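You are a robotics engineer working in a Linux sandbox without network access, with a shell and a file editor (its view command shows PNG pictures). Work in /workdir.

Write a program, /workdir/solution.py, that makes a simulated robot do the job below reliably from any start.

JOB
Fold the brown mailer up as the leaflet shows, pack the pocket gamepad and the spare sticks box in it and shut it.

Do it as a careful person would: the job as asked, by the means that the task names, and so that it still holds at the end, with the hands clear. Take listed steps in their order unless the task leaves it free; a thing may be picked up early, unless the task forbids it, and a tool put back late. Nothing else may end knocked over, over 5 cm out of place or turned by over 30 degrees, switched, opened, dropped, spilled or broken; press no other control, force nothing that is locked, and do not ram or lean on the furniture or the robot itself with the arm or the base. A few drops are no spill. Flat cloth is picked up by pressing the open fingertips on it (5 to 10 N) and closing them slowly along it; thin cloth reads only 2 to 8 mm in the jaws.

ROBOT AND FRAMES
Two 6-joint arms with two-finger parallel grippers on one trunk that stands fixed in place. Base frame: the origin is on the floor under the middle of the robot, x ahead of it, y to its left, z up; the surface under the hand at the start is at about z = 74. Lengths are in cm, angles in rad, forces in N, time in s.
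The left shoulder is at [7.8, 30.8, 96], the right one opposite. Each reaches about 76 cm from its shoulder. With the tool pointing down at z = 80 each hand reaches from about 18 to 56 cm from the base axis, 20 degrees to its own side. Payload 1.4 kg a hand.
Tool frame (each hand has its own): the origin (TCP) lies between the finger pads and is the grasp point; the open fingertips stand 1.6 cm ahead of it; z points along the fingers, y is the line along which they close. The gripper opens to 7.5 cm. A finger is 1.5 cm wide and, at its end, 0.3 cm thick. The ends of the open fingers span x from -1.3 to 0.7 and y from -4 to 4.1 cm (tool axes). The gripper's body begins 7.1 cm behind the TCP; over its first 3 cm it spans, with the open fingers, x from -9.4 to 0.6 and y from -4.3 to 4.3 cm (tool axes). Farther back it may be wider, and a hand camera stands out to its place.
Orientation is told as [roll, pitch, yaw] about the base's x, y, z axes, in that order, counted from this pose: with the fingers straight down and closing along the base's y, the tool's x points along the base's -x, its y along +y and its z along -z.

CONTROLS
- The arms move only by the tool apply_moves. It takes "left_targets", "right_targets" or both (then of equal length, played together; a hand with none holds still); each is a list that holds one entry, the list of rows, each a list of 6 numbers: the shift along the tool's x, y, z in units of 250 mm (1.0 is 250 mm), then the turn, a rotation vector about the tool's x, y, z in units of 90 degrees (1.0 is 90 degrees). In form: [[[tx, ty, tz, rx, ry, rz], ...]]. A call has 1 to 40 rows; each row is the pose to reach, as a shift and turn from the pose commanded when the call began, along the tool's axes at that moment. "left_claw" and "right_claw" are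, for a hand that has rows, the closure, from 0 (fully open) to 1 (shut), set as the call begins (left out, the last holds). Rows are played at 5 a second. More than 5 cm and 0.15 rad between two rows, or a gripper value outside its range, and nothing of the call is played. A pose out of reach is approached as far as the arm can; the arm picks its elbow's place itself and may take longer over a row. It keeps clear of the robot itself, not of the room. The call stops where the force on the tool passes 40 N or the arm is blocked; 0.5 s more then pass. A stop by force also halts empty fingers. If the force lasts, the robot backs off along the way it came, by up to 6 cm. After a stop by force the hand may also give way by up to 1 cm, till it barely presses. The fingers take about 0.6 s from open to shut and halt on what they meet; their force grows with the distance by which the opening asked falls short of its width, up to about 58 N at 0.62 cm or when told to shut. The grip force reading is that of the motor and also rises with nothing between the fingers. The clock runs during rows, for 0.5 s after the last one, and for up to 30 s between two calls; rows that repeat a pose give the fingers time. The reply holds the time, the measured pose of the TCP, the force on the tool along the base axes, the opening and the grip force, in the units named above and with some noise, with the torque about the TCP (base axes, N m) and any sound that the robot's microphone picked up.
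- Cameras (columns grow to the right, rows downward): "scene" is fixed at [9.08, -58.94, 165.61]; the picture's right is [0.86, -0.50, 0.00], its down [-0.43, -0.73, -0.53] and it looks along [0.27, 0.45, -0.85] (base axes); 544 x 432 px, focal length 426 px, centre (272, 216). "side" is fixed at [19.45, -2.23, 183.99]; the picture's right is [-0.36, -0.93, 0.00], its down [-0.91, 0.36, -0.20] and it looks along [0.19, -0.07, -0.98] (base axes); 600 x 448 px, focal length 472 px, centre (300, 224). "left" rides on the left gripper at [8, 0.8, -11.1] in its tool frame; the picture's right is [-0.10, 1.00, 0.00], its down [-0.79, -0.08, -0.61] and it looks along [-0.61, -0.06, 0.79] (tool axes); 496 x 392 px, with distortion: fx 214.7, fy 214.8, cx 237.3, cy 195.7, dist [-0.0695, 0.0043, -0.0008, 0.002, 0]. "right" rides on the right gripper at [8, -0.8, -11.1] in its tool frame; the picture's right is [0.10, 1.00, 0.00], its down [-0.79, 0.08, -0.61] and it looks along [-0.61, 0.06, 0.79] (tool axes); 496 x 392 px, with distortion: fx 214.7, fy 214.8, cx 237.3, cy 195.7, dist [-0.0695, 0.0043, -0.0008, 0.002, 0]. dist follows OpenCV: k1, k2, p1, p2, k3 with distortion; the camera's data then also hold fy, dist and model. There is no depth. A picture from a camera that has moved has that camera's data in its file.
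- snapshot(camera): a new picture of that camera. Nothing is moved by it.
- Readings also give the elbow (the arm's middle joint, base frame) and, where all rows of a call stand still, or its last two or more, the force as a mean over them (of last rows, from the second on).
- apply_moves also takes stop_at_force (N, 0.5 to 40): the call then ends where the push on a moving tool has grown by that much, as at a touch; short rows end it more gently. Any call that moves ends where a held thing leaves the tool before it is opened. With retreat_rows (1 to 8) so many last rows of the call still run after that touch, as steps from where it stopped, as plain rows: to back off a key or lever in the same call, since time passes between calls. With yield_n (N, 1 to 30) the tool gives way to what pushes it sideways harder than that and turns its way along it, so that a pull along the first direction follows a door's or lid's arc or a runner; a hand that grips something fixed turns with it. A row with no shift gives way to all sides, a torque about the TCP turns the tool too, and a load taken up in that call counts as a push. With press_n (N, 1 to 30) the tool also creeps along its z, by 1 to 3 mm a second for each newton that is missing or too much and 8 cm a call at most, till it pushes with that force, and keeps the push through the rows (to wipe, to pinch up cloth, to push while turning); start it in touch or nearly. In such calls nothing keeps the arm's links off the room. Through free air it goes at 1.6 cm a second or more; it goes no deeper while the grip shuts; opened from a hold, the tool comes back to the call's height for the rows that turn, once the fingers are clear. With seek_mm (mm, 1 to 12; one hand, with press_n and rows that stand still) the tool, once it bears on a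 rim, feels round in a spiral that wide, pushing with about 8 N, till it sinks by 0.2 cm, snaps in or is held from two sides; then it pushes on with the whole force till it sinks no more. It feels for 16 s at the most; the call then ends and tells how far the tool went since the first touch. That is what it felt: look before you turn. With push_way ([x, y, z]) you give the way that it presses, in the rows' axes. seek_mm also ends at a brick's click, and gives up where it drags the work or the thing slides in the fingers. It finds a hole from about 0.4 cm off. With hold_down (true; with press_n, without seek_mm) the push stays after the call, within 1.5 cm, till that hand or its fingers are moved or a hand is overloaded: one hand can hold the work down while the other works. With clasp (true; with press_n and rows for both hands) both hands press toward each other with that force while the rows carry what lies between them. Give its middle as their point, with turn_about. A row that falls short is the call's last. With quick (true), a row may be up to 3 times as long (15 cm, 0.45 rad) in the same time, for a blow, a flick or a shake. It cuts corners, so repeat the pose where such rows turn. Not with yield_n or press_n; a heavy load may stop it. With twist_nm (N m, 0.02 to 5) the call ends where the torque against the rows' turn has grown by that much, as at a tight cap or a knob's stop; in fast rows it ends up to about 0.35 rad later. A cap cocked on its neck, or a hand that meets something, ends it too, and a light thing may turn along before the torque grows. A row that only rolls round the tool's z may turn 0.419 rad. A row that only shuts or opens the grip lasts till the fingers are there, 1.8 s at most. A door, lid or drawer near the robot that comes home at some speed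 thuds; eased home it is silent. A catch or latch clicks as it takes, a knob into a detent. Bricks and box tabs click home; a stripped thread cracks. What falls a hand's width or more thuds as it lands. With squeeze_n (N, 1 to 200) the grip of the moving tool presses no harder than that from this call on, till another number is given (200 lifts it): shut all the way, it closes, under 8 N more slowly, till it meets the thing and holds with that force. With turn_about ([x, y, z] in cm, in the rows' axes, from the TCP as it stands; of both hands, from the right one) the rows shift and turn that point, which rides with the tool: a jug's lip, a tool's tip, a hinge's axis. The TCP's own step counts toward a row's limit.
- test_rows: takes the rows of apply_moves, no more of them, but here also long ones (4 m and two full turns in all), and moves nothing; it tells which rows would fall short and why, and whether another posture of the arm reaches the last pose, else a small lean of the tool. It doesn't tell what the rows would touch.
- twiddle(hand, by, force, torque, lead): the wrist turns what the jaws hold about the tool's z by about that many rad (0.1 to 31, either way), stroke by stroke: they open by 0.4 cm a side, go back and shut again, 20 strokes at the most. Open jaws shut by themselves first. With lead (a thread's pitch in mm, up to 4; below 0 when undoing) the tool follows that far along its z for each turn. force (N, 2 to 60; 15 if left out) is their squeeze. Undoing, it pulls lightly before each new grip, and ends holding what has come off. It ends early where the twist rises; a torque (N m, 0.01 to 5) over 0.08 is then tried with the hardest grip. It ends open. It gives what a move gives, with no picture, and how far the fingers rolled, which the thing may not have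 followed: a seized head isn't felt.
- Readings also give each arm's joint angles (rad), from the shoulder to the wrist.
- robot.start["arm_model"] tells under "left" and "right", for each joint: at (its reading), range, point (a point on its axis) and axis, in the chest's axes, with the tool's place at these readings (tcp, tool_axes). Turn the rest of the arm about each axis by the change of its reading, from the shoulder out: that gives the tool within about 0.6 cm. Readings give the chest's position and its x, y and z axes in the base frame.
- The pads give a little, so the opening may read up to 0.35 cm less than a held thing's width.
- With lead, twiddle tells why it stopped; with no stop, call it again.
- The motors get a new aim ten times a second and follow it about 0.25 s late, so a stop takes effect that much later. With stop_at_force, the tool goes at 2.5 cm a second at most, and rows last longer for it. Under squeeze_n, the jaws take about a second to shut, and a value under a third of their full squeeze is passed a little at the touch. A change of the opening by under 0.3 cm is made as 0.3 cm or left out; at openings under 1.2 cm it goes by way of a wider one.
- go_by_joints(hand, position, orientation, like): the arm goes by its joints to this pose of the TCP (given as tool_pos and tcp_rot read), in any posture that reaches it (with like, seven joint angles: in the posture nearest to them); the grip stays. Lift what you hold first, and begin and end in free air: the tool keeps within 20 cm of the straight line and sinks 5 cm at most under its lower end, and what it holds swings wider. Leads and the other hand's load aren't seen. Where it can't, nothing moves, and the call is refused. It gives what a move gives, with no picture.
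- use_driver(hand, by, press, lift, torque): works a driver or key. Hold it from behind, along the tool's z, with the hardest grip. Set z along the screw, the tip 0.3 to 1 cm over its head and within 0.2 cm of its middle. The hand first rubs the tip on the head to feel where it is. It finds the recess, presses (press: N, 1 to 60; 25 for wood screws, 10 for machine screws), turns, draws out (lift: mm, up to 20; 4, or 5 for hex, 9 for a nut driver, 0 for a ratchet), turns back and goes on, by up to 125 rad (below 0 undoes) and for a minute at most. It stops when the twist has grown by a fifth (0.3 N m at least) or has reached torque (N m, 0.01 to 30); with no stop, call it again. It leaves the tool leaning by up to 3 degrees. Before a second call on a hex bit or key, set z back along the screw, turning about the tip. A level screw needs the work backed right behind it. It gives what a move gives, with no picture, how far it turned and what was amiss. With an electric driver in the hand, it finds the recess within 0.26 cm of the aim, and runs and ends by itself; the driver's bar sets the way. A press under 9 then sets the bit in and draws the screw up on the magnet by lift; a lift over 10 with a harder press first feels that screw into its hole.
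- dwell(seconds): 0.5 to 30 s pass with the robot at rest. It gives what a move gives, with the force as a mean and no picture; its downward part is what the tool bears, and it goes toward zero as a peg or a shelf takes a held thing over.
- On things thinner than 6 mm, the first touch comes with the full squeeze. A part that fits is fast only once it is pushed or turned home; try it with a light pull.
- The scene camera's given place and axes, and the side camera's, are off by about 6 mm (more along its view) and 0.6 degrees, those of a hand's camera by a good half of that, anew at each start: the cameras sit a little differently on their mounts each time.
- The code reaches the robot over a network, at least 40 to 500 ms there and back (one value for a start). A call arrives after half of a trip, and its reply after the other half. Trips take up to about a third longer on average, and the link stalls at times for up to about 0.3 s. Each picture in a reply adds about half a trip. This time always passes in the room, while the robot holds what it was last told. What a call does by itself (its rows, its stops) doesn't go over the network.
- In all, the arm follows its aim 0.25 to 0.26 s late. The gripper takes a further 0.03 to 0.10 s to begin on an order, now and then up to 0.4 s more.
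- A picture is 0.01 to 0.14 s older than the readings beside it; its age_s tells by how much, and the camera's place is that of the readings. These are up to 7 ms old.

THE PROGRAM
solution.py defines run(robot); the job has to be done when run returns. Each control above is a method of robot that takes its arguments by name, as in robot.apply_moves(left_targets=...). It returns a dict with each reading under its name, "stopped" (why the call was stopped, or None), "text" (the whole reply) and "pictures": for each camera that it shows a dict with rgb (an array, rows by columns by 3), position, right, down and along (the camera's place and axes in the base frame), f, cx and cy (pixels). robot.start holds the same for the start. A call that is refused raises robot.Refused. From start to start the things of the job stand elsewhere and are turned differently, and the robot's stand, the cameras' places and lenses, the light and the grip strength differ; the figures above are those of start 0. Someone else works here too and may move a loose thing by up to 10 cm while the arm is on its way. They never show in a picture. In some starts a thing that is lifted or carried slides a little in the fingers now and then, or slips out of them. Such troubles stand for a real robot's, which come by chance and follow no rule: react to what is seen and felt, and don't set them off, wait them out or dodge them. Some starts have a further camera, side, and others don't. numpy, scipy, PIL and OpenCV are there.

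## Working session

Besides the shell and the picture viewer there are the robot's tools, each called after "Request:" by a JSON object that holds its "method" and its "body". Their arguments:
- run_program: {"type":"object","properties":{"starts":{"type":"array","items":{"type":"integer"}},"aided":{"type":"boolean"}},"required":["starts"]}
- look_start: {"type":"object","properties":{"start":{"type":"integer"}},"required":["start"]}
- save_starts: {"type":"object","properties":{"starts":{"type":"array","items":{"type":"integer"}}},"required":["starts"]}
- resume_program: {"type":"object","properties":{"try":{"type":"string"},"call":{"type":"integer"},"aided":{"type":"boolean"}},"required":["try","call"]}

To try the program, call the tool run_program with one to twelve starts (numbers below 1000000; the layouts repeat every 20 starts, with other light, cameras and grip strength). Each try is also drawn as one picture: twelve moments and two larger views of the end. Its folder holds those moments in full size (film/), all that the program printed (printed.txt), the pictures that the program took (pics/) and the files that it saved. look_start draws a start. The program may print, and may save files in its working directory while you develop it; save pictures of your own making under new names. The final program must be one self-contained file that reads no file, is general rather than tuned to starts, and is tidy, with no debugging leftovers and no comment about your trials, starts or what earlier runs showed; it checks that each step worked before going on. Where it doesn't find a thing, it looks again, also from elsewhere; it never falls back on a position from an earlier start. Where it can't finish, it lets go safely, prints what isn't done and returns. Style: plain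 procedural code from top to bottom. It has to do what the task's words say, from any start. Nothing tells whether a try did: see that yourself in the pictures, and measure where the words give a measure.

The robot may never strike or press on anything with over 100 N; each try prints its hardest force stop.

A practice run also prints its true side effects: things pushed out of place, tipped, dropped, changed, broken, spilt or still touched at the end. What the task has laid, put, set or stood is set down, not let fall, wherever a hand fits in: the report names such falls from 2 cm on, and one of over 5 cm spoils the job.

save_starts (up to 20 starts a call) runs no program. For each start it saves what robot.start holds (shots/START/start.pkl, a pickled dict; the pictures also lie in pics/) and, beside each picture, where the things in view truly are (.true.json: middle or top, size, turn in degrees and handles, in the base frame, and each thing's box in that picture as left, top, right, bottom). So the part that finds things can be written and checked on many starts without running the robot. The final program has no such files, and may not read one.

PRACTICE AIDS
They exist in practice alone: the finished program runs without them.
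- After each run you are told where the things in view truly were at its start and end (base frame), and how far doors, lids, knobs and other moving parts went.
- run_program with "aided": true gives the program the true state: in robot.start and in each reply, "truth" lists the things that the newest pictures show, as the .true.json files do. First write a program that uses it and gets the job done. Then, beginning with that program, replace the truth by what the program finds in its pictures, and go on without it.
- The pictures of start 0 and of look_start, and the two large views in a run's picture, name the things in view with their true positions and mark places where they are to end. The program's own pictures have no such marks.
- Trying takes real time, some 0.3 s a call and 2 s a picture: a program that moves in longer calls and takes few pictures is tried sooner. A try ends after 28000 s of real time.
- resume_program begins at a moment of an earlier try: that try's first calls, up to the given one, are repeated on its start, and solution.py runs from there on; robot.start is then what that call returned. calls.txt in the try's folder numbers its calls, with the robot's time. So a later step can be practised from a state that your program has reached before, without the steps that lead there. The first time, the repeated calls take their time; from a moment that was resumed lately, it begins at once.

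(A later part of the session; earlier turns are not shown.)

```bash
cd /workdir && cat src/job.py | head -520
```

```text
def other(hand):
    return HANDS[hand == "left"]


def shifted(w, dz=0.0, push=None, step=None):
    """The same waypoint higher up, or with another push or pace."""
    w = w + np.r_[0, 0, dz, np.zeros(8)]
    w[6:9] = w[6:9] if push is None else push
    w[9] = w[9] if step is None else step
    return w


def backed(w, distance):
    """The same waypoint, drawn back along the fingers."""
    w = shifted(w, 0, 0, 2.5)
    w[:3] -= distance * tool(w)[:3, 2]
    return w


def aside(hand, tip, yaw, lean):
    """A waypoint in the free air on a hand's side of the mailer."""
    return spot(tip, yaw, lean, step=4, side=SIDE[hand], frame=np.clip(S["box"], [34, -8, -10], [40, 8, 10]))


def beside(hand, like=None):
    """The place high beside the mailer where a hand waits, looks and turns, with the hand turned as in the waypoint like."""
    w = aside(hand, (-2, 23, 15), 0, (-8, 17))
    if like is not None:
        w[3:6] = like[3], *(0.5 * (like[4:6] + w[4:6]))
    return w


def travel(goals, claws={}):
    """Take free hands to waypoints. A hand that has far to turn does so beside the mailer."""
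    paths = {}
    for h, w in goals.items():
        now = S["goal"][h]
        paths[h] = [beside(h, now), beside(h), beside(h, w), w] if abs(now[3] - w[3]) > 35 else [w]
        paths[h] = [shifted(p, 0, 0, 4) for p in paths[h]]
        S["trim"][h] = np.zeros(3)
    move(paths, claws)


def press_on(spots, claws={}, height=5.0):
    """Come down on the card from above and then push as the waypoints say."""
    move({h: [shifted(w, height, 0, 4), shifted(w, 0.9, 0, 2.5)] for h, w in spots.items()}, claws)
    for h in spots:
        trim(h)
    move({h: [shifted(w, -0.45, 0, 0.35), w] for h, w in spots.items()})


def settled(hand):
    """The hand's goal, moved to where its fingers stand, so that they drag nothing along as the push ends."""
    return S["goal"][hand] + np.r_[0.8 * off_goal(hand)[:2], np.zeros(9)]


def lift_off(hands, height=5.0):
    move({h: [shifted(settled(h), 0, 0), shifted(settled(h), height, 0, 2.5)] for h in hands})


def let_go(hand, back=5.0, width=7.5):
    """Stop pushing, open the fingers and draw them back along their length."""
    w = settled(hand)
    if np.any(w[6:9]):
        move({hand: [shifted(w, 0, (0, 0, -2))]}, {hand: claw(opening(hand) + 0.35)})
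    move({hand: [shifted(w, 0, 0)] * 2}, {hand: claw(width)}, squeeze_n=200)
    move({hand: [backed(w, back)]})
    S["trim"][hand] = np.zeros(3)


def calibrate():
    """Find the flat blank, and learn from pictures of it in many postures where the hands and their cameras truly are."""
    for lookout in ((30, 17, 21), (36, 23, 21), (29, 13, 17), (33, 19, 19)):
        for h in sorted(HANDS, key=lambda h: SIDE[h] * S["goal"][h][1]):
            jump(h, spot(lookout, side=SIDE[h], frame=(0, 0, 0)))
        views = [dict(v, weight=0.5) for v in photos(HANDS)]
        S["box"], score = best_match(views, "card", CARD, BLANK, range(-76, 77, 4), 3)
        if score < 0.4:
            continue
        frame = np.clip(S["box"], [30, -5, -8], [34, 5, 8])
        for h in HANDS:
            jump(other(h), spot((0, 30, 17), side=-SIDE[h], frame=frame))
            for posture in [((2, 6, 12), 0, (0, 0)), ((-3, 2, 8), -50, (-16, -18)), ((0, 6, 8), -80, (-4, 25)), ((10, 3, 7), -25, (-20, 30)),
                            ((3, 12, 7), -27, (25, 15)), ((-2, 12, 6), 20, (-10, 28)), ((2, 0, 9), 70, (0, 5))]:
                jump(h, spot(*posture, side=SIDE[h], frame=frame))
                views.append(dict(photos([h])[0], weight=1.0))
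        for h in HANDS[::-1]:
            jump(h, beside(h))
        views += [dict(v, weight=0.5) for v in photos(HANDS)]
        for v in views:
            v["seen"], v["count"] = flat_fit(v, inv(eye(v)) @ flat_pose(*S["box"]))
        good = [v for v in views if v["count"] > 80]
        if all(sum(v["hand"] == h for v in good) >= 7 for h in HANDS) and fit_arms(good, S["box"]).max() < 2.5:
            S["views"] = views
            return map_table(views)
    raise GiveUp("the flat mailer wasn't found")


def look(creases=()):
    """Find the mailer's place and the angles of these creases with the free hands' cameras; from elsewhere too, if need be."""
    hands = [h for h in HANDS if h != S["holder"]]
    creases = sorted({*creases, *(["lid"] if S["angles"]["outerL"] > 70 else ["back", "front"])})
    S["views"] = []
    for lookout in (((-2, 23, 15), 0, (-8, 17)), ((4, 25, 17), -30, (0, 15))):
        travel({h: aside(h, *lookout) for h in hands})
        S["views"] += photos(hands)
        if find_mailer(S["views"], creases) > 0.8:
            return
        creases = CREASES
    raise GiveUp("the mailer can't be made out")


def locate(name):
    """Where a thing lies on the table. If the last pictures don't show it, the hands look round."""
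    place = find_thing(name, S["views"])
    for lookout in (((10, 26, 15), 0, (-8, 0)), ((8, 30, 12), -30, (0, -5)), ((-2, 32, 17), 0, (0, 0))):
        if place is None:
            travel({h: aside(h, *lookout) for h in HANDS})
            S["views"] = photos(HANDS)
            place = find_thing(name, S["views"])
    if place is None:
        raise GiveUp("the %s wasn't found" % name)
    return place


def grasp(hand, place):
    """The waypoint for taking a thing at (x, y, yaw): the way round that suits the arm, leaning no more than its reach needs."""
    inward = (6, 30 * SIDE[hand]) - place[:2]
    for lean in range(0, 31, 3):
        for yaw in sorted(place[2] % 180 - [0, 180], key=lambda yaw: abs(yaw + 30 * SIDE[hand])):
            w = np.r_[place[:2], TABLE + 0.45 + lean / 60, yaw, lean * inward / np.linalg.norm(inward), 0, 0, 0, 2.5, 0]
            goal = tool(shifted(w, 5))
            if np.abs(true_pose(hand, joints_for(hand, goal)[0]) - goal).max() < 0.1:
                return w
    raise Failed("the %s hand can't reach %s" % (hand, place[:2].round()))


def holds(hand, name):
    return abs(opening(hand) - THINGS[name]["width"]) < 0.45


def take(name):
    """Pick a thing up by its long sides, once a close look shows that it lies where the hand has gone. Tells the hand."""
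    place = locate(name)
    hand = HANDS[int(place[1] < S["box"][1])]
    travel({other(hand): beside(other(hand))})
    down = grasp(hand, place)
    way = [aside(hand, (4, 28, 11), SIDE[hand] * w[3], (0, 0)) for w in (S["goal"][hand], down)]
    move({hand: way + [shifted(down, 7, step=4)]}, {hand: 0}, squeeze_n=200)
    for _ in range(4):
        move({hand: [shifted(down, 4)]})
        place = find_thing(name, photos([hand]), place)
        if place is None:
            raise Failed("the %s has gone" % name)
        aimed, down = down, grasp(hand, place)
        if np.linalg.norm((down - aimed)[:2]) < 1.5 and abs(down[3] - aimed[3]) < 12:
            break
    trim(hand)
    move({hand: [shifted(down, 2.5), shifted(down, 1, step=1.0), shifted(down, step=0.5)]})
    if off_goal(hand)[2] > 0.8:
        raise Failed("a finger came down on the %s" % name)
    move({hand: [down] * 4}, {hand: 1}, squeeze_n=15)
    if not holds(hand, name):
        raise Failed("the %s isn't in the hand" % name)
    S["taken"] = hand, name, down
    move({hand: [shifted(down, 1.5, step=1.0)]}, again=0)
    return hand


def set_down(hand, w):
    """Lower the held thing till the fingertips are at the waypoint, and let it go if it has got there."""
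    name = S["taken"][1]
    move({hand: [backed(w, 1.5)]}, again=0)
    trim(hand, (1, 1, 0))
    move({hand: [shifted(w, 0, 0, 0.6), shifted(w, 0, (0, 0, -2))]}, again=0)
    if off_goal(hand)[2] > 1.2 or not holds(hand, name):
        raise Failed("the %s didn't get to its place" % name)
    S["taken"] = None
    move({hand: [shifted(w, 0, 0)] * 2}, {hand: claw(THINGS[name]["width"] + 0.6)}, squeeze_n=200)
    move({hand: [shifted(backed(w, 2.5), step=1.0), backed(w, 9)]})


def park(name, busy):
    """Move a thing to the nearest free place where it is out of the way."""
    places = {n: locate(n) for n in THINGS}
    shapes = {n: footprint([THINGS[n]["outline"]], places[n], 2) for n in THINGS}
    room = (S["free"] | shapes[name]) & ~busy & ~shapes[[n for n in THINGS if n != name][0]]
    side = np.sign(places[name][1] - S["box"][1])
    reach = np.linalg.norm(GRID - (6, 30 * side), axis=-1)
    found = []
    for turn in (0, -30, 30, -60, 60, 90):
        kernel = footprint([THINGS[name]["outline"]], np.array([0, 0, places[name][2] + turn]), 1.5, np.full(2, -9), (37, 37))
        fits = (cv2.erode(np.uint8(room), np.uint8(kernel)) > 0) & (reach > 24) & (reach < 47) & (side * (GRID[..., 1] - S["box"][1]) > 0)
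        found += [(np.linalg.norm(p - places[name][:2]) + abs(turn) / 15, *p, places[name][2] + turn) for p in GRID[fits]]
    if not found:
        raise GiveUp("there is no room to move the %s out of the way" % name)
    hand = take(name)
    set_down(hand, grasp(hand, np.array(min(found)[1:])))


def put_in(name, floor):
    """Set a thing down lengthwise in the middle of the mailer, at this height. The hand leans away from the upright lid."""
    hand = take(name)
    down = spot((1.2, 0.7, floor + 1.0), -90, (-13, 0), side=SIDE[hand])
    way = [aside(hand, (4, 28, 9), SIDE[hand] * S["goal"][hand][3], (0, 0)), aside(hand, (-2, 25, 9), -90, (-10, 0))]
    move({hand: [shifted(S["goal"][hand], 6, 0, 2.5)] + [shifted(w, step=3) for w in way] + [backed(down, 8 - floor)]}, again=0)
    trim(hand)
    set_down(hand, down)


def packed(name, floor):
    """Whether the last pictures show a thing in the mailer."""
    place = find_thing(name, S["views"], S["box"], floor)
    return place is not None and np.all(abs(carry(inv(flat_pose(*S["box"])), (*place[:2], 0))[:2]) < (4, 7))


def slide(target, force=7.0):
    """Press a finger on each side of the mailer and draw it to (x, y, yaw)."""
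    def on(hand, frame, push=(0, 0, 0)):
        w = spot((2.0, 12.5, 0.3), step=1.5, side=SIDE[hand], frame=frame)
        w[3:9] = np.r_[-60 * SIDE[hand], 0, 8 * SIDE[hand], push]
        return w

    def tips():
        return np.array([carry(where(h), TIP)[:2] for h in HANDS])

    travel({h: shifted(on(h, S["box"]), 7) for h in HANDS}, {h: 1 for h in HANDS})
    press_on({h: on(h, S["box"], (0, 0, -force)) for h in HANDS})
    first, start = tips(), S["box"]
    for _ in range(3):
        now = S["box"]
        paths = {h: [] for h in HANDS}
        for h in HANDS:
            for t in (0, 0.25, 0.5, 0.75, 1):
                way = on(h, now + (t + 0.1) * (target - now))[:2] - on(h, now + t * (target - now))[:2]
                paths[h].append(on(h, now + t * (target - now), np.r_[0.42 * force * way / max(np.linalg.norm(way), 0.05), -force]))
        move(paths, rest=1)
        turn = np.degrees(np.angle(complex(*(tips()[0] - tips()[1])) / complex(*(first[0] - first[1]))))
        S["box"] = np.r_[tips().mean(0) + rot("z", turn)[:2, :2] @ (start[:2] - first.mean(0)), start[2] + turn]
        if np.all(np.abs(S["box"] - target) < [0.6, 1.0, 2.0]):
            break
    move({h: [on(h, S["box"], (0, 0, -force))] for h in HANDS})
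    lift_off(HANDS)


def crack(hand, edge, out, top):
    """Stand one finger on the card and catch a flap's edge with the other, then tip the hand by top degrees, and the flap
    with it. edge is a place on the flap's edge, and out is 1 or -1 as that edge looks along x."""
    foot = np.array(edge) - (7.05 * out, 0)

    def astride(tilt, width=7.45, inward=0.0, share=1.0):
        c, s = dirs(tilt)
        part = (1 - share) * width
        return spot((foot[0] + part * c * out, foot[1], 0.22 - part * s), -90, (out * tilt, 0), (-inward * out, 0, -21),
                    finger=out * (part - width / 2), side=SIDE[hand])

    def tips():
        T = inv(flat_pose(*S["box"])) @ where(hand)
        return sorted(carry(T, [TIP + [0, s * opening(hand) / 2, 0] for s in (1, -1)]) * [1, SIDE[hand], 1], key=lambda p: p[0] * out)

    tilt = 1.6
    travel({hand: shifted(astride(tilt, share=0.85), 7)}, {hand: 0})
    press_on({hand: astride(tilt, share=0.85)})
    for _ in range(3):
        inner, outer = tips()
        high = outer[2] - inner[2] + 0.26
        if abs(high) < 0.06:
            break
        tilt += 10 * high
        move({hand: [astride(tilt, share=0.85)]})
    move({hand: [astride(tilt, 7.1, 1.5, 0.85)]}, {hand: 1}, rest=3, squeeze_n=8)
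    width = opening(hand)
    if width > 6.2:
        foot[0] = tips()[0][0] - S["trim"][hand][0]
        angles = np.r_[-1:3, 3.5, 5, 7, 9:top + 1:3]
        move({hand: [astride(tilt + 1.5, width, 2, 0.7)] * 2 + [astride(tilt, width, 6, 0.9)] + [astride(-a, width, 6) for a in angles]},
             {hand: 1}, squeeze_n=10)
    let_go(hand)


def behind_flap(angle, length, depth, along=0.0, torque=0.0):
    """For a fingertip that pushes a flap up from behind, depth below its edge: its way out from the crease and its height,
    and the same two parts of its push. along is the push toward the crease that keeps the edge on the finger."""
    c, s = dirs(angle)
    if angle <= 90:
        out, up = length * c + 0.45, length * s + 0.15 - depth
    else:
        out, up = (length - depth) * c + 0.35 * s, (length - depth) * s + 0.15 - 0.15 * c
    across = torque / (length - depth * (angle > 70))
    return out, max(up, 0.35), -along * c - across * s, -along * s + across * c


def raise_back(hand, top, seconds):
    """Get a finger behind a wing of the lid and swing the back wall up to this angle, while the other hand holds the floor down."""
    def at(angle, along=0.0, torque=0.0, clear=0.0, step=2.5):
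        out, up, push_out, push_up = behind_flap(angle, 16.4, 1.9, along, torque)
        far = np.clip(S["box"][0] + out - 42, 0, 12) * np.clip((angle - 15) / 25, 0, 1)
        return spot((5.66 + out + clear, 9.75, up), np.interp(angle, [10, 100, 170], [80, 65, 50]),
                    (np.interp(angle, [10, 100], [3, 8]) - 1.6 * far, 3), (push_out, 0, push_up), step, side=SIDE[hand])

    def pushing(angle, torque=20, step=2.5):
        return at(angle, np.interp(angle, [20, 45, 60, 90], [3.5, 2.2, 1.5, 0]), torque, step=step)

    holder, start, rest = other(hand), S["angles"]["back"] - 0.5, 0.6 * top - 12
    hold = (spot((-1, 8.8, 0.3), -94, (-6, 40), (0, 0, -14), side=SIDE[holder]) if top < 120 else
            spot((0, 18, 0.3), -90, (0, 38), (0, 0, -18), side=SIDE[holder]))
    travel({holder: shifted(hold, 9), hand: spot((4, 20, 17), 75, side=SIDE[hand])}, {holder: 1, hand: 1})
    press_on({holder: hold})
    move({hand: [shifted(at(start, clear=1.3), 7), shifted(at(start, clear=1.3), 2.5)]})
    trim(hand)
    move({hand: [at(start, clear=1.3, step=1.0), at(start, step=0.6)]})
    move({hand: [pushing(start, 0), pushing(start + 5, step=0.6), pushing(start + 12, step=1.2)]})
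    move({hand: [pushing(a) for a in np.linspace(start + 12, top, int((top - start) / 9))[1:]]})
    S["reply"] = S["robot"].dwell(seconds=seconds)
    easing = [at(a, 0, 20 * (a - rest) / (top - rest)) for a in np.linspace(top, rest, 8)[1:]]
    move({hand: easing + [at(rest, clear=1.0), shifted(at(rest, clear=1.0), 5)]})
    lift_off([holder])


def raise_front(hand):
    """Get a finger behind the front wall and bend it far over, while the other hand holds the floor down."""
    def at(angle, along=0.0, torque=0.0, clear=0.0, step=2.0):
        out, up, push_out, push_up = behind_flap(angle, 6.3, 1.8, along, torque)
        return spot((-5.66 - out - clear - 0.2, 3, up), 80, (0, 10), (-push_out, 0, push_up), step, side=SIDE[hand])

    holder, start = other(hand), S["angles"]["front"] - 1
    clear = {holder: spot((0, 16, 10), -90, (0, 30), side=SIDE[holder]), hand: spot((-5, 16, 12), 75, side=SIDE[hand])}
    travel(clear, {holder: 1, hand: 1})
    press_on({holder: spot((2.5, 5, 0.3), -90, (-3, 38), (0, 0, -18), side=SIDE[holder])})
    move({hand: [shifted(at(start, clear=1.0), 6), shifted(at(start, clear=1.0), 1.5)]})
    trim(hand)
    move({hand: [at(start, clear=1.0, step=0.7), at(start, step=0.5)]})
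    course = [(22, 4.5, 6, 0.5), (35, 4, 13, 0.7), (50, 2.5, 19, 0.8), *[(a, 0, 19, 1.2) for a in (70, 90, 110, 125)], (142, 0, 24, 1.2)]
    move({hand: [at(start, 4.5 * (start < 45))] + [at(a, along, torque, step=step) for a, along, torque, step in course if a > start]})
    move({hand: [at(150, 0, 46, step=1.2)]}, rest=15)
    move({hand: [at(145, 0, 22), at(125, 0, 11), at(105, 0, 4), at(88), at(80, clear=1.0), shifted(at(80, clear=1.0), 6)]})
    lift_off([holder], 9)
    travel(clear)


def on_lid(hand, lift=0.0, force=0.0, x=5.5):
    return spot((x, 7.8 + lift, 11.5 + 1.5 * lift), -90, (-1, 55 + 5 * lift), (0, 0, -force), 1.0, side=SIDE[hand])


def release():
    """The hand that holds the mailer lets go."""
    hand, S["holder"] = S["holder"], None
    if hand and S["held_by"] == "lid":
        let_go(hand, 10)
    elif hand:
        w = shifted(settled(hand), 0, 0)
        move({hand: [w, backed(shifted(w, 0.7), 6)]})
    if hand:
        travel({hand: beside(hand, S["goal"][hand])})


def hold(hand, part):
    """Keep the mailer in place with this hand: by the edge of its upright lid, or by pressing a side wall's ridge down level."""
    if (S["holder"], S["held_by"]) == (hand, part):
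        return
    if S["holder"]:
        release()
        look()
    if part == "lid":
        travel({hand: backed(on_lid(hand, x=7), 10)}, {hand: 0})
        trim(hand)
        move({hand: [shifted(on_lid(hand, x=7), step=2.5)]})
        move({hand: [on_lid(hand, x=6.0)]}, {hand: claw(2.5)})
        move({hand: [on_lid(hand)]}, {hand: 1}, rest=3, squeeze_n=200)
        if opening(hand) < 0.08:
            raise Failed("the lid isn't in the hand")
        move({hand: [on_lid(hand, force=5)]})
        S["angles"]["back"] = 90
    else:
        travel({hand: spot((-2.8, 12, 10), -90, (-4, 54), side=SIDE[hand])}, {hand: 1})
        press_on({hand: spot((-2.8, 9.05, 7.05), -90, (-4, 54), (0, 0, -15), side=SIDE[hand])}, height=1.5)
    S.update(holder=hand, held_by=part)
    look()


def fold_ear(hand, end):
    """Swing the ear of the back wall (end 1) or of the front wall (end -1) far in, so that it comes to rest about square."""
    def at(angle, torque=0.0, clear=0.0):
        c, s = dirs(angle)
        off = clear + np.interp(angle, [0, 30], [1.0 + 0.3 * end, 0.65])
        lean = [np.interp(angle, [0, 90, 150], v) for v in (([-8, -18, -33], [32, 34, 33]) if end > 0 else ([-8, 0, 5], [25, 25, 24]))]
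        return spot((end * (5.95 - 4.1 * s + off * c), 9.5 + 4.1 * c + off * s, 2.4), 72, lean,
                    np.array([-end * c, -s, 0]) * torque / 4.5, 2.0, side=SIDE[hand])

    start = at(-8 + 8 * end, clear=1.2)
    travel({hand: start + np.r_[rot("z", S["box"][2]) @ (0, 4 * SIDE[hand], 3), np.zeros(8)]}, {hand: 1})
    move({hand: [start]})
    trim(hand)
    move({hand: [at(0), at(20, 4)] + [at(a, 4.5) for a in (40, 60, 80, 100, 118, 135)] + [at(152, 5)]}, rest=15)
    move({hand: [at(135, 3.5), at(115, 2), at(95, 0.5), at(80, clear=0.5), at(75, clear=2.0), spot((-2, 19, 7), 72, (-5, 25), side=SIDE[hand])]})


def fold_ears(hand):
    hold(other(hand), "lid")
    for wall, end in (("back", 1), ("front", -1)):
        if S["angles"][wall + hand[0].upper()] < 70:
            fold_ear(hand, end)


def right_front(hand):
    """Tip the front wall inward, so that it comes to rest as upright as it can."""
    at = lambda x, z, push=0, step=2.5: spot((x, 8, z), 0, (-15, 10), (push, 0, 0), step, side=SIDE[hand])
    travel({hand: at(-10.5, 10)}, {hand: 1})
    move({hand: [at(-10.5, 4.5), at(-6.6, 4.5, 1.5, 1.0)]}, rest=2)
    move({hand: [at(-10, 4.5), at(-10, 10), beside(hand)]})


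def at_side(hand, y, z, lean, push=(0, 0), step=1.5, width=0.0):
    """A waypoint for the inner finger of a hand that works on its side wall."""
    return spot((-3.0, y, z), 0, (np.interp(y, [13, 18], [-16, -8]), lean), (0, *push), step, -width / 2, SIDE[hand])


def raise_side(hand):
    """The hand on the lid tips the mailer, so that this one gets under the side flap, raises it and bends it over."""
    at = lambda *a, **k: at_side(hand, *a, **k)

    def raising(angle, width=0.0):
        c, s = dirs(angle)
        r = np.interp(angle, [0, 35, 90], [11.6, 10.0, 9.6])
        return at(9.82 + r * c, 0.3 + r * s, np.interp(angle, [10, 70], [48, 25]), (-0.8 * s, 0.8 * c), width=width)

    holder = other(hand)
    travel({hand: at(25, 8, 40)}, {hand: 1})
    move({hand: [at(25, 4, 48, step=2.5), at(25, 2, 48)], holder: [on_lid(holder), on_lid(holder, 1)]})
    trim(hand)
    move({hand: [at(24.5, 1.2, 48), at(21.6, 1.2, 48), raising(12)]})
    move({holder: [on_lid(holder), on_lid(holder, 0, 9)], hand: [raising(16), raising(22)]})
    move({hand: [raising(a) for a in (35, 50, 62, 72)]})
    move({hand: [raising(74, 2.6)]}, {hand: claw(2.6)})
    move({hand: [raising(76, 5.2)]}, {hand: claw(5.2)})
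    trim(hand, (1, 0, 1))
    move({hand: [raising(85, 5.2), at(8.7, 9.6, 25, (-2.4, -1), 1.2, 5.2), at(7.0, 8.9, 25, (-1.7, -2), 1.0, 5.2),
                 at(6.0, 7.5, 25, (-0.5, -3), 1.0, 5.2)]})


def gather_side(hand):
    """Catch a side flap that has sprung open again."""
    at = lambda *a: at_side(hand, *a, width=5.2)
    travel({hand: at(14.5, 10, 45)}, {hand: claw(5.2)})
    trim(hand)
    move({hand: [at(13.5, 7.6, 45), at(9, 8.1, 42, (-1, 0)), at(6.6, 8.0, 35, (-2, 0), 1.0), at(6.0, 7.5, 25, (-1, -3), 1.0)]})


def latch_side(hand):
    """Roll the inner wall down, pinch it over the ears and draw it down till its tabs click into the floor. The inner finger
    pushes close to the ridge, since the tabs only reach the slots if the ridge's outer crease is bent right over."""
    at = lambda *a: at_side(hand, *a)
    S["clicks"] = 0
    move({hand: [at(6.9, 6.9, 25, (0, -3), 0.6, 3.9)]}, {hand: claw(3.9)})
    move({hand: [at(7.8, 6.7, 25, (0, -4), 0.6, 2.7)]}, {hand: claw(2.7)})
    move({hand: [at(7.7, 5.5, 22, (0, -6), 0.4, 2.7), at(7.6, 4.3, 12, (0, -4), 0.6, 2.7), at(7.6, 2.8, 0, (0, -2), 0.6, 2.7)]})
    move({hand: [at(9.45, 2.8, 0)]}, {hand: 1}, rest=4, squeeze_n=200)
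    for squeeze, push in ((8, 8), (8, 12), (12, 16)):
        move({hand: [at(9.45, 2.8, 0, (0, -push))]}, {hand: 1}, rest=2, squeeze_n=squeeze)
        if S["clicks"] or tip_at(hand)[2] < 1.2:
            break
    let_go(hand, 7, 3.0)


def fold_side(hand):
    hold(other(hand), "lid")
    if S["angles"]["outer" + hand[0].upper()] > 25:
        gather_side(hand)
    else:
        if S["angles"]["outer" + other(hand)[0].upper()] < 25:
            right_front(hand)
        raise_side(hand)
    latch_side(hand)


def on_flap(hand, lid, crease, turn, reach, lean, push=(0, 0, 0), step=2.0):
    """A waypoint for holding one of the lid's flaps, in the lid's own axes: crease is a point of the flap's crease, turn the
    flap's rotation about it, and reach the way from there to the fingertips. lid is the lid's angle."""
    R = rot("y", -lid)
    yaw, lean = turn_and_lean(R @ turn @ attitude(-90, (0, lean)))
    return spot([5.66, 0, 6.44] + R @ (crease + turn @ reach), yaw, lean, R @ push, step, side=SIDE[hand])


def fold_wing(hand):
    """Take a wing by its faces and turn it about its crease. Then, with one finger behind the lid, the other presses it nearly
    flat: it springs back to about square."""
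    held = lambda angle: on_flap(hand, -6, (0, 8.67, 6.6), rot("z", angle), (0, 2.9, 0), 55)
    at = lambda x, y: on_flap(hand, -4, (x, y, 6.6), np.eye(3), (0, 0, 0), 60, step=1.2)
    hold(other(hand), "ridge")
    if S["angles"]["wing" + hand[0].upper()] < 35:
        travel({hand: backed(held(0), 6)}, {hand: claw(5)})
        trim(hand)
        move({hand: [held(0)]})
        move({hand: [held(0)] * 3}, {hand: 1}, squeeze_n=200)
        move({hand: [held(a) for a in np.linspace(0, 126, 13)[1:]]}, rest=2)
        move({hand: [held(a) for a in (114, 102, 90, 78)]})
        let_go(hand, 6, 2.5)
        move({hand: [backed(held(a), 7) for a in (50, 25)]})
    travel({hand: backed(at(-1.3, 11.5), 3)}, {hand: claw(5)})
    move({hand: [at(-1.3, 11.5)]})
    trim(hand)
    move({hand: [at(-1.3, 7.2)]})
    move({hand: [at(-1.6, 6.0)]}, {hand: claw(3.5)})
    move({hand: [at(-0.45, 4.8)]}, {hand: claw(1.2)}, rest=8)
    move({hand: [at(-1.3, 7.2)]}, {hand: claw(4.4)})
    move({hand: [at(-1.3, 11), backed(at(-1.3, 11), 4)]})


def fold_tuck(hand):
    """Take the tuck by its faces and bend it over; the lid leans back with that."""
    at = lambda lid, angle, push=0: on_flap(hand, lid, (0, 1.5, 11), rot("y", -angle), (0, 0, 2.3), 22, (push, 0, -push))
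    hold(other(hand), "ridge")
    travel({hand: spot((7.6, 13, 20.3), -90, (-4, 22), side=SIDE[hand])}, {hand: 0})
    trim(hand)
    move({hand: [shifted(at(-11, 15), 0.7), at(-11, 15)]})
    move({hand: [at(-11, 15, 0.5)] * 3}, {hand: 1}, squeeze_n=200)
    move({hand: [at(-16, 29, 1.3), at(-21, 43, 2), at(-26, 58, 2.3)]})
    move({hand: [at(-31, 74, 2.3), at(-35, 90, 2.5), at(-39, 103, 2.5), at(-43, 115, 2.5)]}, rest=2)
```

```bash
cd /workdir && sed -n 520,660p src/job.py && cat src/model.py
```

```text
    move({hand: [at(-31, 74, 2.3), at(-35, 90, 2.5), at(-39, 103, 2.5), at(-43, 115, 2.5)]}, rest=2)
    move({hand: [at(-37, 98, 1.5), at(-31, 81, 0.7), at(-25, 64)]})
    let_go(hand, 6, 3.5)
    move({hand: [spot((4, 14, 22), -90, (-15, 10), side=SIDE[hand])]})


def shut_lid(hand):
    """Take the lid and the tuck between the fingers like a roof, squeeze it till the tuck will pass the front wall, and turn
    it about the lid's crease. The finger on the lid then presses it home."""
    def at(lid, tuck, lean, width, inward=0.0, step=1.2):
        tip = rot("y", -lid) @ ([0, 0, 11] + rot("y", -tuck) @ [0.15, 0, 3.6])
        way = tip / np.linalg.norm(tip)
        return spot([5.66, 3.5, 6.44] + tip + rot("y", lean) @ [width / 2, 0, 0], -90, (lean, 0),
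                    -inward * way + 0.8 * (lid > -10) * rot("y", -90) @ way, step, side=SIDE[hand])

    def on_top(lid, lean, width, force):
        tip = rot("y", -lid) @ [0.15, 0, 7.5]
        return spot([5.66, 3.5, 6.44] + tip - rot("y", lean) @ [width / 2, 0, 0], -90, (lean, 0),
                    rot("y", -lid) @ [-force, 0, 0], 1.2, side=SIDE[hand])

    hold(other(hand), "ridge")
    travel({hand: spot((5, 14, 22), -90, (-15, 10), side=SIDE[hand])}, {hand: claw(4.8)})
    move({hand: [shifted(at(-19, 60, -18, 4.8, step=3), 2)]})
    trim(hand)
    move({hand: [at(-19, 60, -18, 4.8), at(-6, 74, -5, 4.8, 1.0), at(8, 88, 6, 4.8, 2.2)]})
    move({hand: [at(17, 101, 9, 4.8, 3.2), at(24, 107, 9, 4.8, 3.5)]})
    trim(hand)
    move({hand: [at(24, 112, 9, 4.0, 2.5)]}, {hand: claw(4.0)})
    release()
    for lid in (38, 50, 60, 69):
        trim(hand)
        move({hand: [at(lid, 112, 33 - lid, 4.0, 0.6)]})
    move({hand: [on_top(71, -12, 4.7, 2.5)]}, {hand: claw(4.7)})
    move({hand: [on_top(78, 3, 5.8, 3), on_top(91, 12, 5.8, 5), on_top(92, 12, 5.8, 9)]}, {hand: claw(5.8)}, rest=8)
    lift_off([hand])


def withdraw():
    """Put back what is being carried, let go of the card, and take the hands back beside the mailer, the holding one last."""
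    hands = sorted(HANDS, key=lambda h: h == S["holder"])
    S["holder"] = None
    for h in hands:
        start_from_here(h)
        with contextlib.suppress(Failed, S["robot"].Refused):
            if S["taken"] and S["taken"][0] == h and holds(*S["taken"][:2]):
                down = S["taken"][2]
                way = [aside(h, (x, 27, 9), SIDE[h] * w[3], (0, 0)) for x, w in ((-2, S["goal"][h]), (4, down))]
                move({h: [shifted(S["goal"][h], TABLE + 9 - S["goal"][h][2]), *way, shifted(down, 7)]}, again=0)
                set_down(h, down)
        with contextlib.suppress(Failed, S["robot"].Refused):
            if np.linalg.norm((S["goal"][h] - beside(h))[:3]) > 3:
                let_go(h, 7, opening(h) + 1.5)
                travel({h: beside(h)})
        with contextlib.suppress(Failed, S["robot"].Refused):
            jump(h, beside(h))
    S["taken"] = None


def repeat(what, done, step, *args, rests={}):
    """Do a step and look at the outcome till done tells that it has worked. rests are the angles that it should leave."""
    for _ in range(6):
        if done():
            return
        try:
            step(*args)
            S["angles"].update(rests)
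        except (Failed, S["robot"].Refused) as why:
            print("%s: %s; trying again" % (what, why))
            withdraw()
        look(rests)
    if not done():
        raise GiveUp("couldn't " + what)


def fold(what, rests, slack, step, *args):
    """Repeat a step till these creases are seen to rest no more than slack short of their angles."""
    repeat(what, lambda: all(S["angles"][n] > angle - slack for n, angle in rests.items()), step, *args, rests=rests)


def bring_to(target):
    repeat("slide the mailer within reach", lambda: np.all(abs(S["box"] - target) < [1.0, 1.5, 3.0]), slide, target)


def choose_places():
    """Where the blank should lie while its lid is raised, where it is folded, and the part of the table that this needs."""
    y = np.clip(0.6 * GRID[S["mat"]][:, 1].mean(), -5, 5)
    room = [x for x in np.arange(27, 31.1, 0.5) if S["table"][footprint([PANELS["tuck"][3]], np.array([x, y, 0]))].all()]
    near, work = np.array([max(room, default=27), y, 0]), np.array([36.5, y, 0])
    busy = footprint([[(-14, -30), (8.5, -30), (8.5, 30), (-14, 30)], [(0, -17), (24, -17), (24, 17), (0, 17)]], work)
    for t in np.linspace(0, 1, 12):
        busy |= footprint(BLANK, S["box"] + t * (near - S["box"]), 1.0)
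    return near, work, busy


def do_job():
    calibrate()
    near, work, busy = choose_places()
    for name, thing in THINGS.items():
        repeat("move the %s out of the way" % name, lambda: not busy[footprint([thing["outline"]], locate(name))].any(), park, name, busy)

    lead = HANDS[int(work[1] < 0)]
    bring_to(near)
    fold("lift the back wall", dict(back=9.5), 4, crack, lead, (11.62, 11.3), 1, 33)
    fold("raise the lid", dict(back=43), 12, raise_back, lead, 100, 1)
    bring_to(work)
    fold("lift the front wall", dict(front=14), 5, crack, lead, (-11.95, 5), -1, 42)
    fold("fold the front wall up", dict(front=84), 8, raise_front, lead)
    fold("fold the back wall up", dict(back=80), 8, raise_back, lead, 147, 10)
    for hand, k in (("right", "R"), ("left", "L")):
        fold("fold the %s ears in" % hand, {"back" + k: 87, "front" + k: 87}, 17, fold_ears, hand)
    for hand, k in (("left", "L"), ("right", "R")):
        fold("latch the %s side wall" % hand, {"outer" + k: 90, "top" + k: 90, "inner" + k: 90}, 12, fold_side, hand)

    repeat("let go of the lid", lambda: not S["holder"], release)
    floor = CARD
    for name, thing in THINGS.items():
        repeat("pack the " + name, lambda: packed(name, floor), put_in, name, floor)
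        floor += thing["height"]

    for hand, k in (("left", "L"), ("right", "R")):
        fold("fold the lid's %s wing" % hand, {"wing" + k: 92}, 14, fold_wing, hand)
    fold("fold the tuck", dict(tuck=59, lid=-17), 20, fold_tuck, "right")
    fold("shut the lid", dict(lid=91, tuck=90), 6, shut_lid, "right")


def run(robot):
    begin(robot)
    try:
        do_job()
        print("The mailer is folded, packed and shut.")
    except (GiveUp, Failed, robot.Refused) as why:
        withdraw()
        print("The job isn't done:", why)


# The mailer's own frame: origin under the middle of its floor, x toward the lid, y to the left, z up.
CARD = 0.3


def make_panels():
    """name: (parent, a point on the crease, the way out from the crease, outline in the flat blank)."""
    P = {"floor": (None, (0, 0), (1, 0), [(-5.66, -9.82), (5.66, -9.82), (5.66, 9.82), (-5.66, 9.82)])}
    for n, e in (("front", -1), ("back", 1)):
        P[n] = ("floor", (5.66 * e, 0), (e, 0), [(5.66 * e, -9.5), (11.95 * e, -9.5), (11.95 * e, 9.5), (5.66 * e, 9.5)])
    P["lid"] = ("back", (11.95, 0), (1, 0), [(11.95, -8.67), (22.95, -8.67), (22.95, 8.67), (11.95, 8.67)])
    half = [(22.95, 8.2), (26.5, 8.2), (27.55, 7.92), (28.32, 7.15), (28.6, 6.1)]
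    P["tuck"] = ("lid", (22.95, 0), (1, 0), half + [(x, -y) for x, y in half[::-1]])
    for n, s in (("L", 1), ("R", -1)):
        for wall, e in (("front", -1), ("back", 1)):
            ear = [(6.0, 9.5), (6.0, 14.3), (6.4, 14.7), (10.1, 14.7), (11.5, 12.3), (11.7, 9.5)]
            P[wall + n] = (wall, (0, 9.5 * s), (0, s), [(x * e, y * s) for x, y in ear])
        for kind, parent, y0, y1, x0, x1 in (("outer", "floor", 9.82, 16.13, 5.8, 5.8), ("top", "outer" + n, 16.13, 16.8, 5.4, 5.35),
                                             ("inner", "top" + n, 16.8, 22.9, 5.35, 5.05)):
            P[kind + n] = (parent, (0, y0 * s), (0, s), [(-x0, y0 * s), (-x1, y1 * s), (x1, y1 * s), (x0, y0 * s)])
        wing = [(12.25, 8.67), (12.45, 9.6), (12.9, 10.6), (14.3, 12.25), (16.9, 14.1), (20.3, 14.1), (22.2, 8.67)]
        P["wing" + n] = ("lid", (0, 8.67 * s), (0, s), [(x, y * s) for x, y in wing])
    return P


PANELS = make_panels()
BLANK = [p[3] for p in PANELS.values()]
CREASES = [n for n in PANELS if n != "floor"]


def frames(angles):
    """Where each panel of the flat blank goes with the creases at these angles (degrees)."""
    F = {"floor": np.eye(4)}
    for n in CREASES:
        parent, at, out, _ = PANELS[n]
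        R = expm(np.array([out[1], -out[0], 0.0]) * np.radians(angles.get(n, 0.0)))
        p = np.array([at[0], at[1], CARD / 2])
        F[n] = F[parent] @ pose(p - R @ p, R)
    return F


def make_edges(gap=0.6):
    """Points along the flat blank's cut edges, each with the way out of the card there."""
    rows = []
    for n, (_, _, _, outline) in PANELS.items():
        pts = np.array(outline, float)
        lines = [(a, b, pts.mean(0), 1) for a, b in zip(pts[:-1], pts[1:])]
        if n == "floor":
            lines = [(np.array([1.9 * e, y * s]), np.array([4.05 * e, y * s]), np.array([3 * e, 9.17 * s]), -1)
                     for e in (1, -1) for s in (1, -1) for y in (8.93,)]
        elif n in ("back", "lid") or n[:3] == "top":
            lines = []
        elif n == "front":
            arc = [np.array([-11.95 + 1.1 * np.cos(a), 1.1 * np.sin(a)]) for a in np.radians([-75, -37, 0, 37, 75])]
            lines = [(np.array([-11.95, 1.3 * s]), np.array([-11.95, 9.4 * s]), pts.mean(0), 1) for s in (1, -1)]
            lines += [(a, b, np.array([-11.95, 0]), -1) for a, b in zip(arc[:-1], arc[1:])]
        elif n[:5] == "outer":
            lines = [lines[0], lines[2]]
        elif n[:5] == "inner":
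            y = pts[1, 1]
            lines = [lines[0], lines[2]] + [(np.array([a, y]), np.array([b, y]), pts.mean(0), 1) for a, b in ((-5, -4.2), (-1.7, 1.7), (4.2, 5))]
        for a, b, middle, sign in lines:
            count = max(1, int(round(np.linalg.norm(b - a) / gap)))
            out = np.array([b[1] - a[1], a[0] - b[0]]) / np.linalg.norm(b - a)
            out *= sign * np.sign(out @ (a - middle))
            rows += [[*(a + (b - a) * (i + 0.5) / count), *out] for i in range(count)]
    return np.array(rows)


EDGES = make_edges()
ROUND = [(3.5 + 2.5 * np.cos(a), 2.5 * np.sin(a)) for a in np.radians(range(-90, 91, 30))]
THINGS = {"gamepad": dict(outline=ROUND + [(-x, -y) for x, y in ROUND], width=5.0, height=1.7),
          "sticks box": dict(outline=[(3.5, 2.25), (-3.5, 2.25), (-3.5, -2.25), (3.5, -2.25)], width=4.5, height=2.0)}
```

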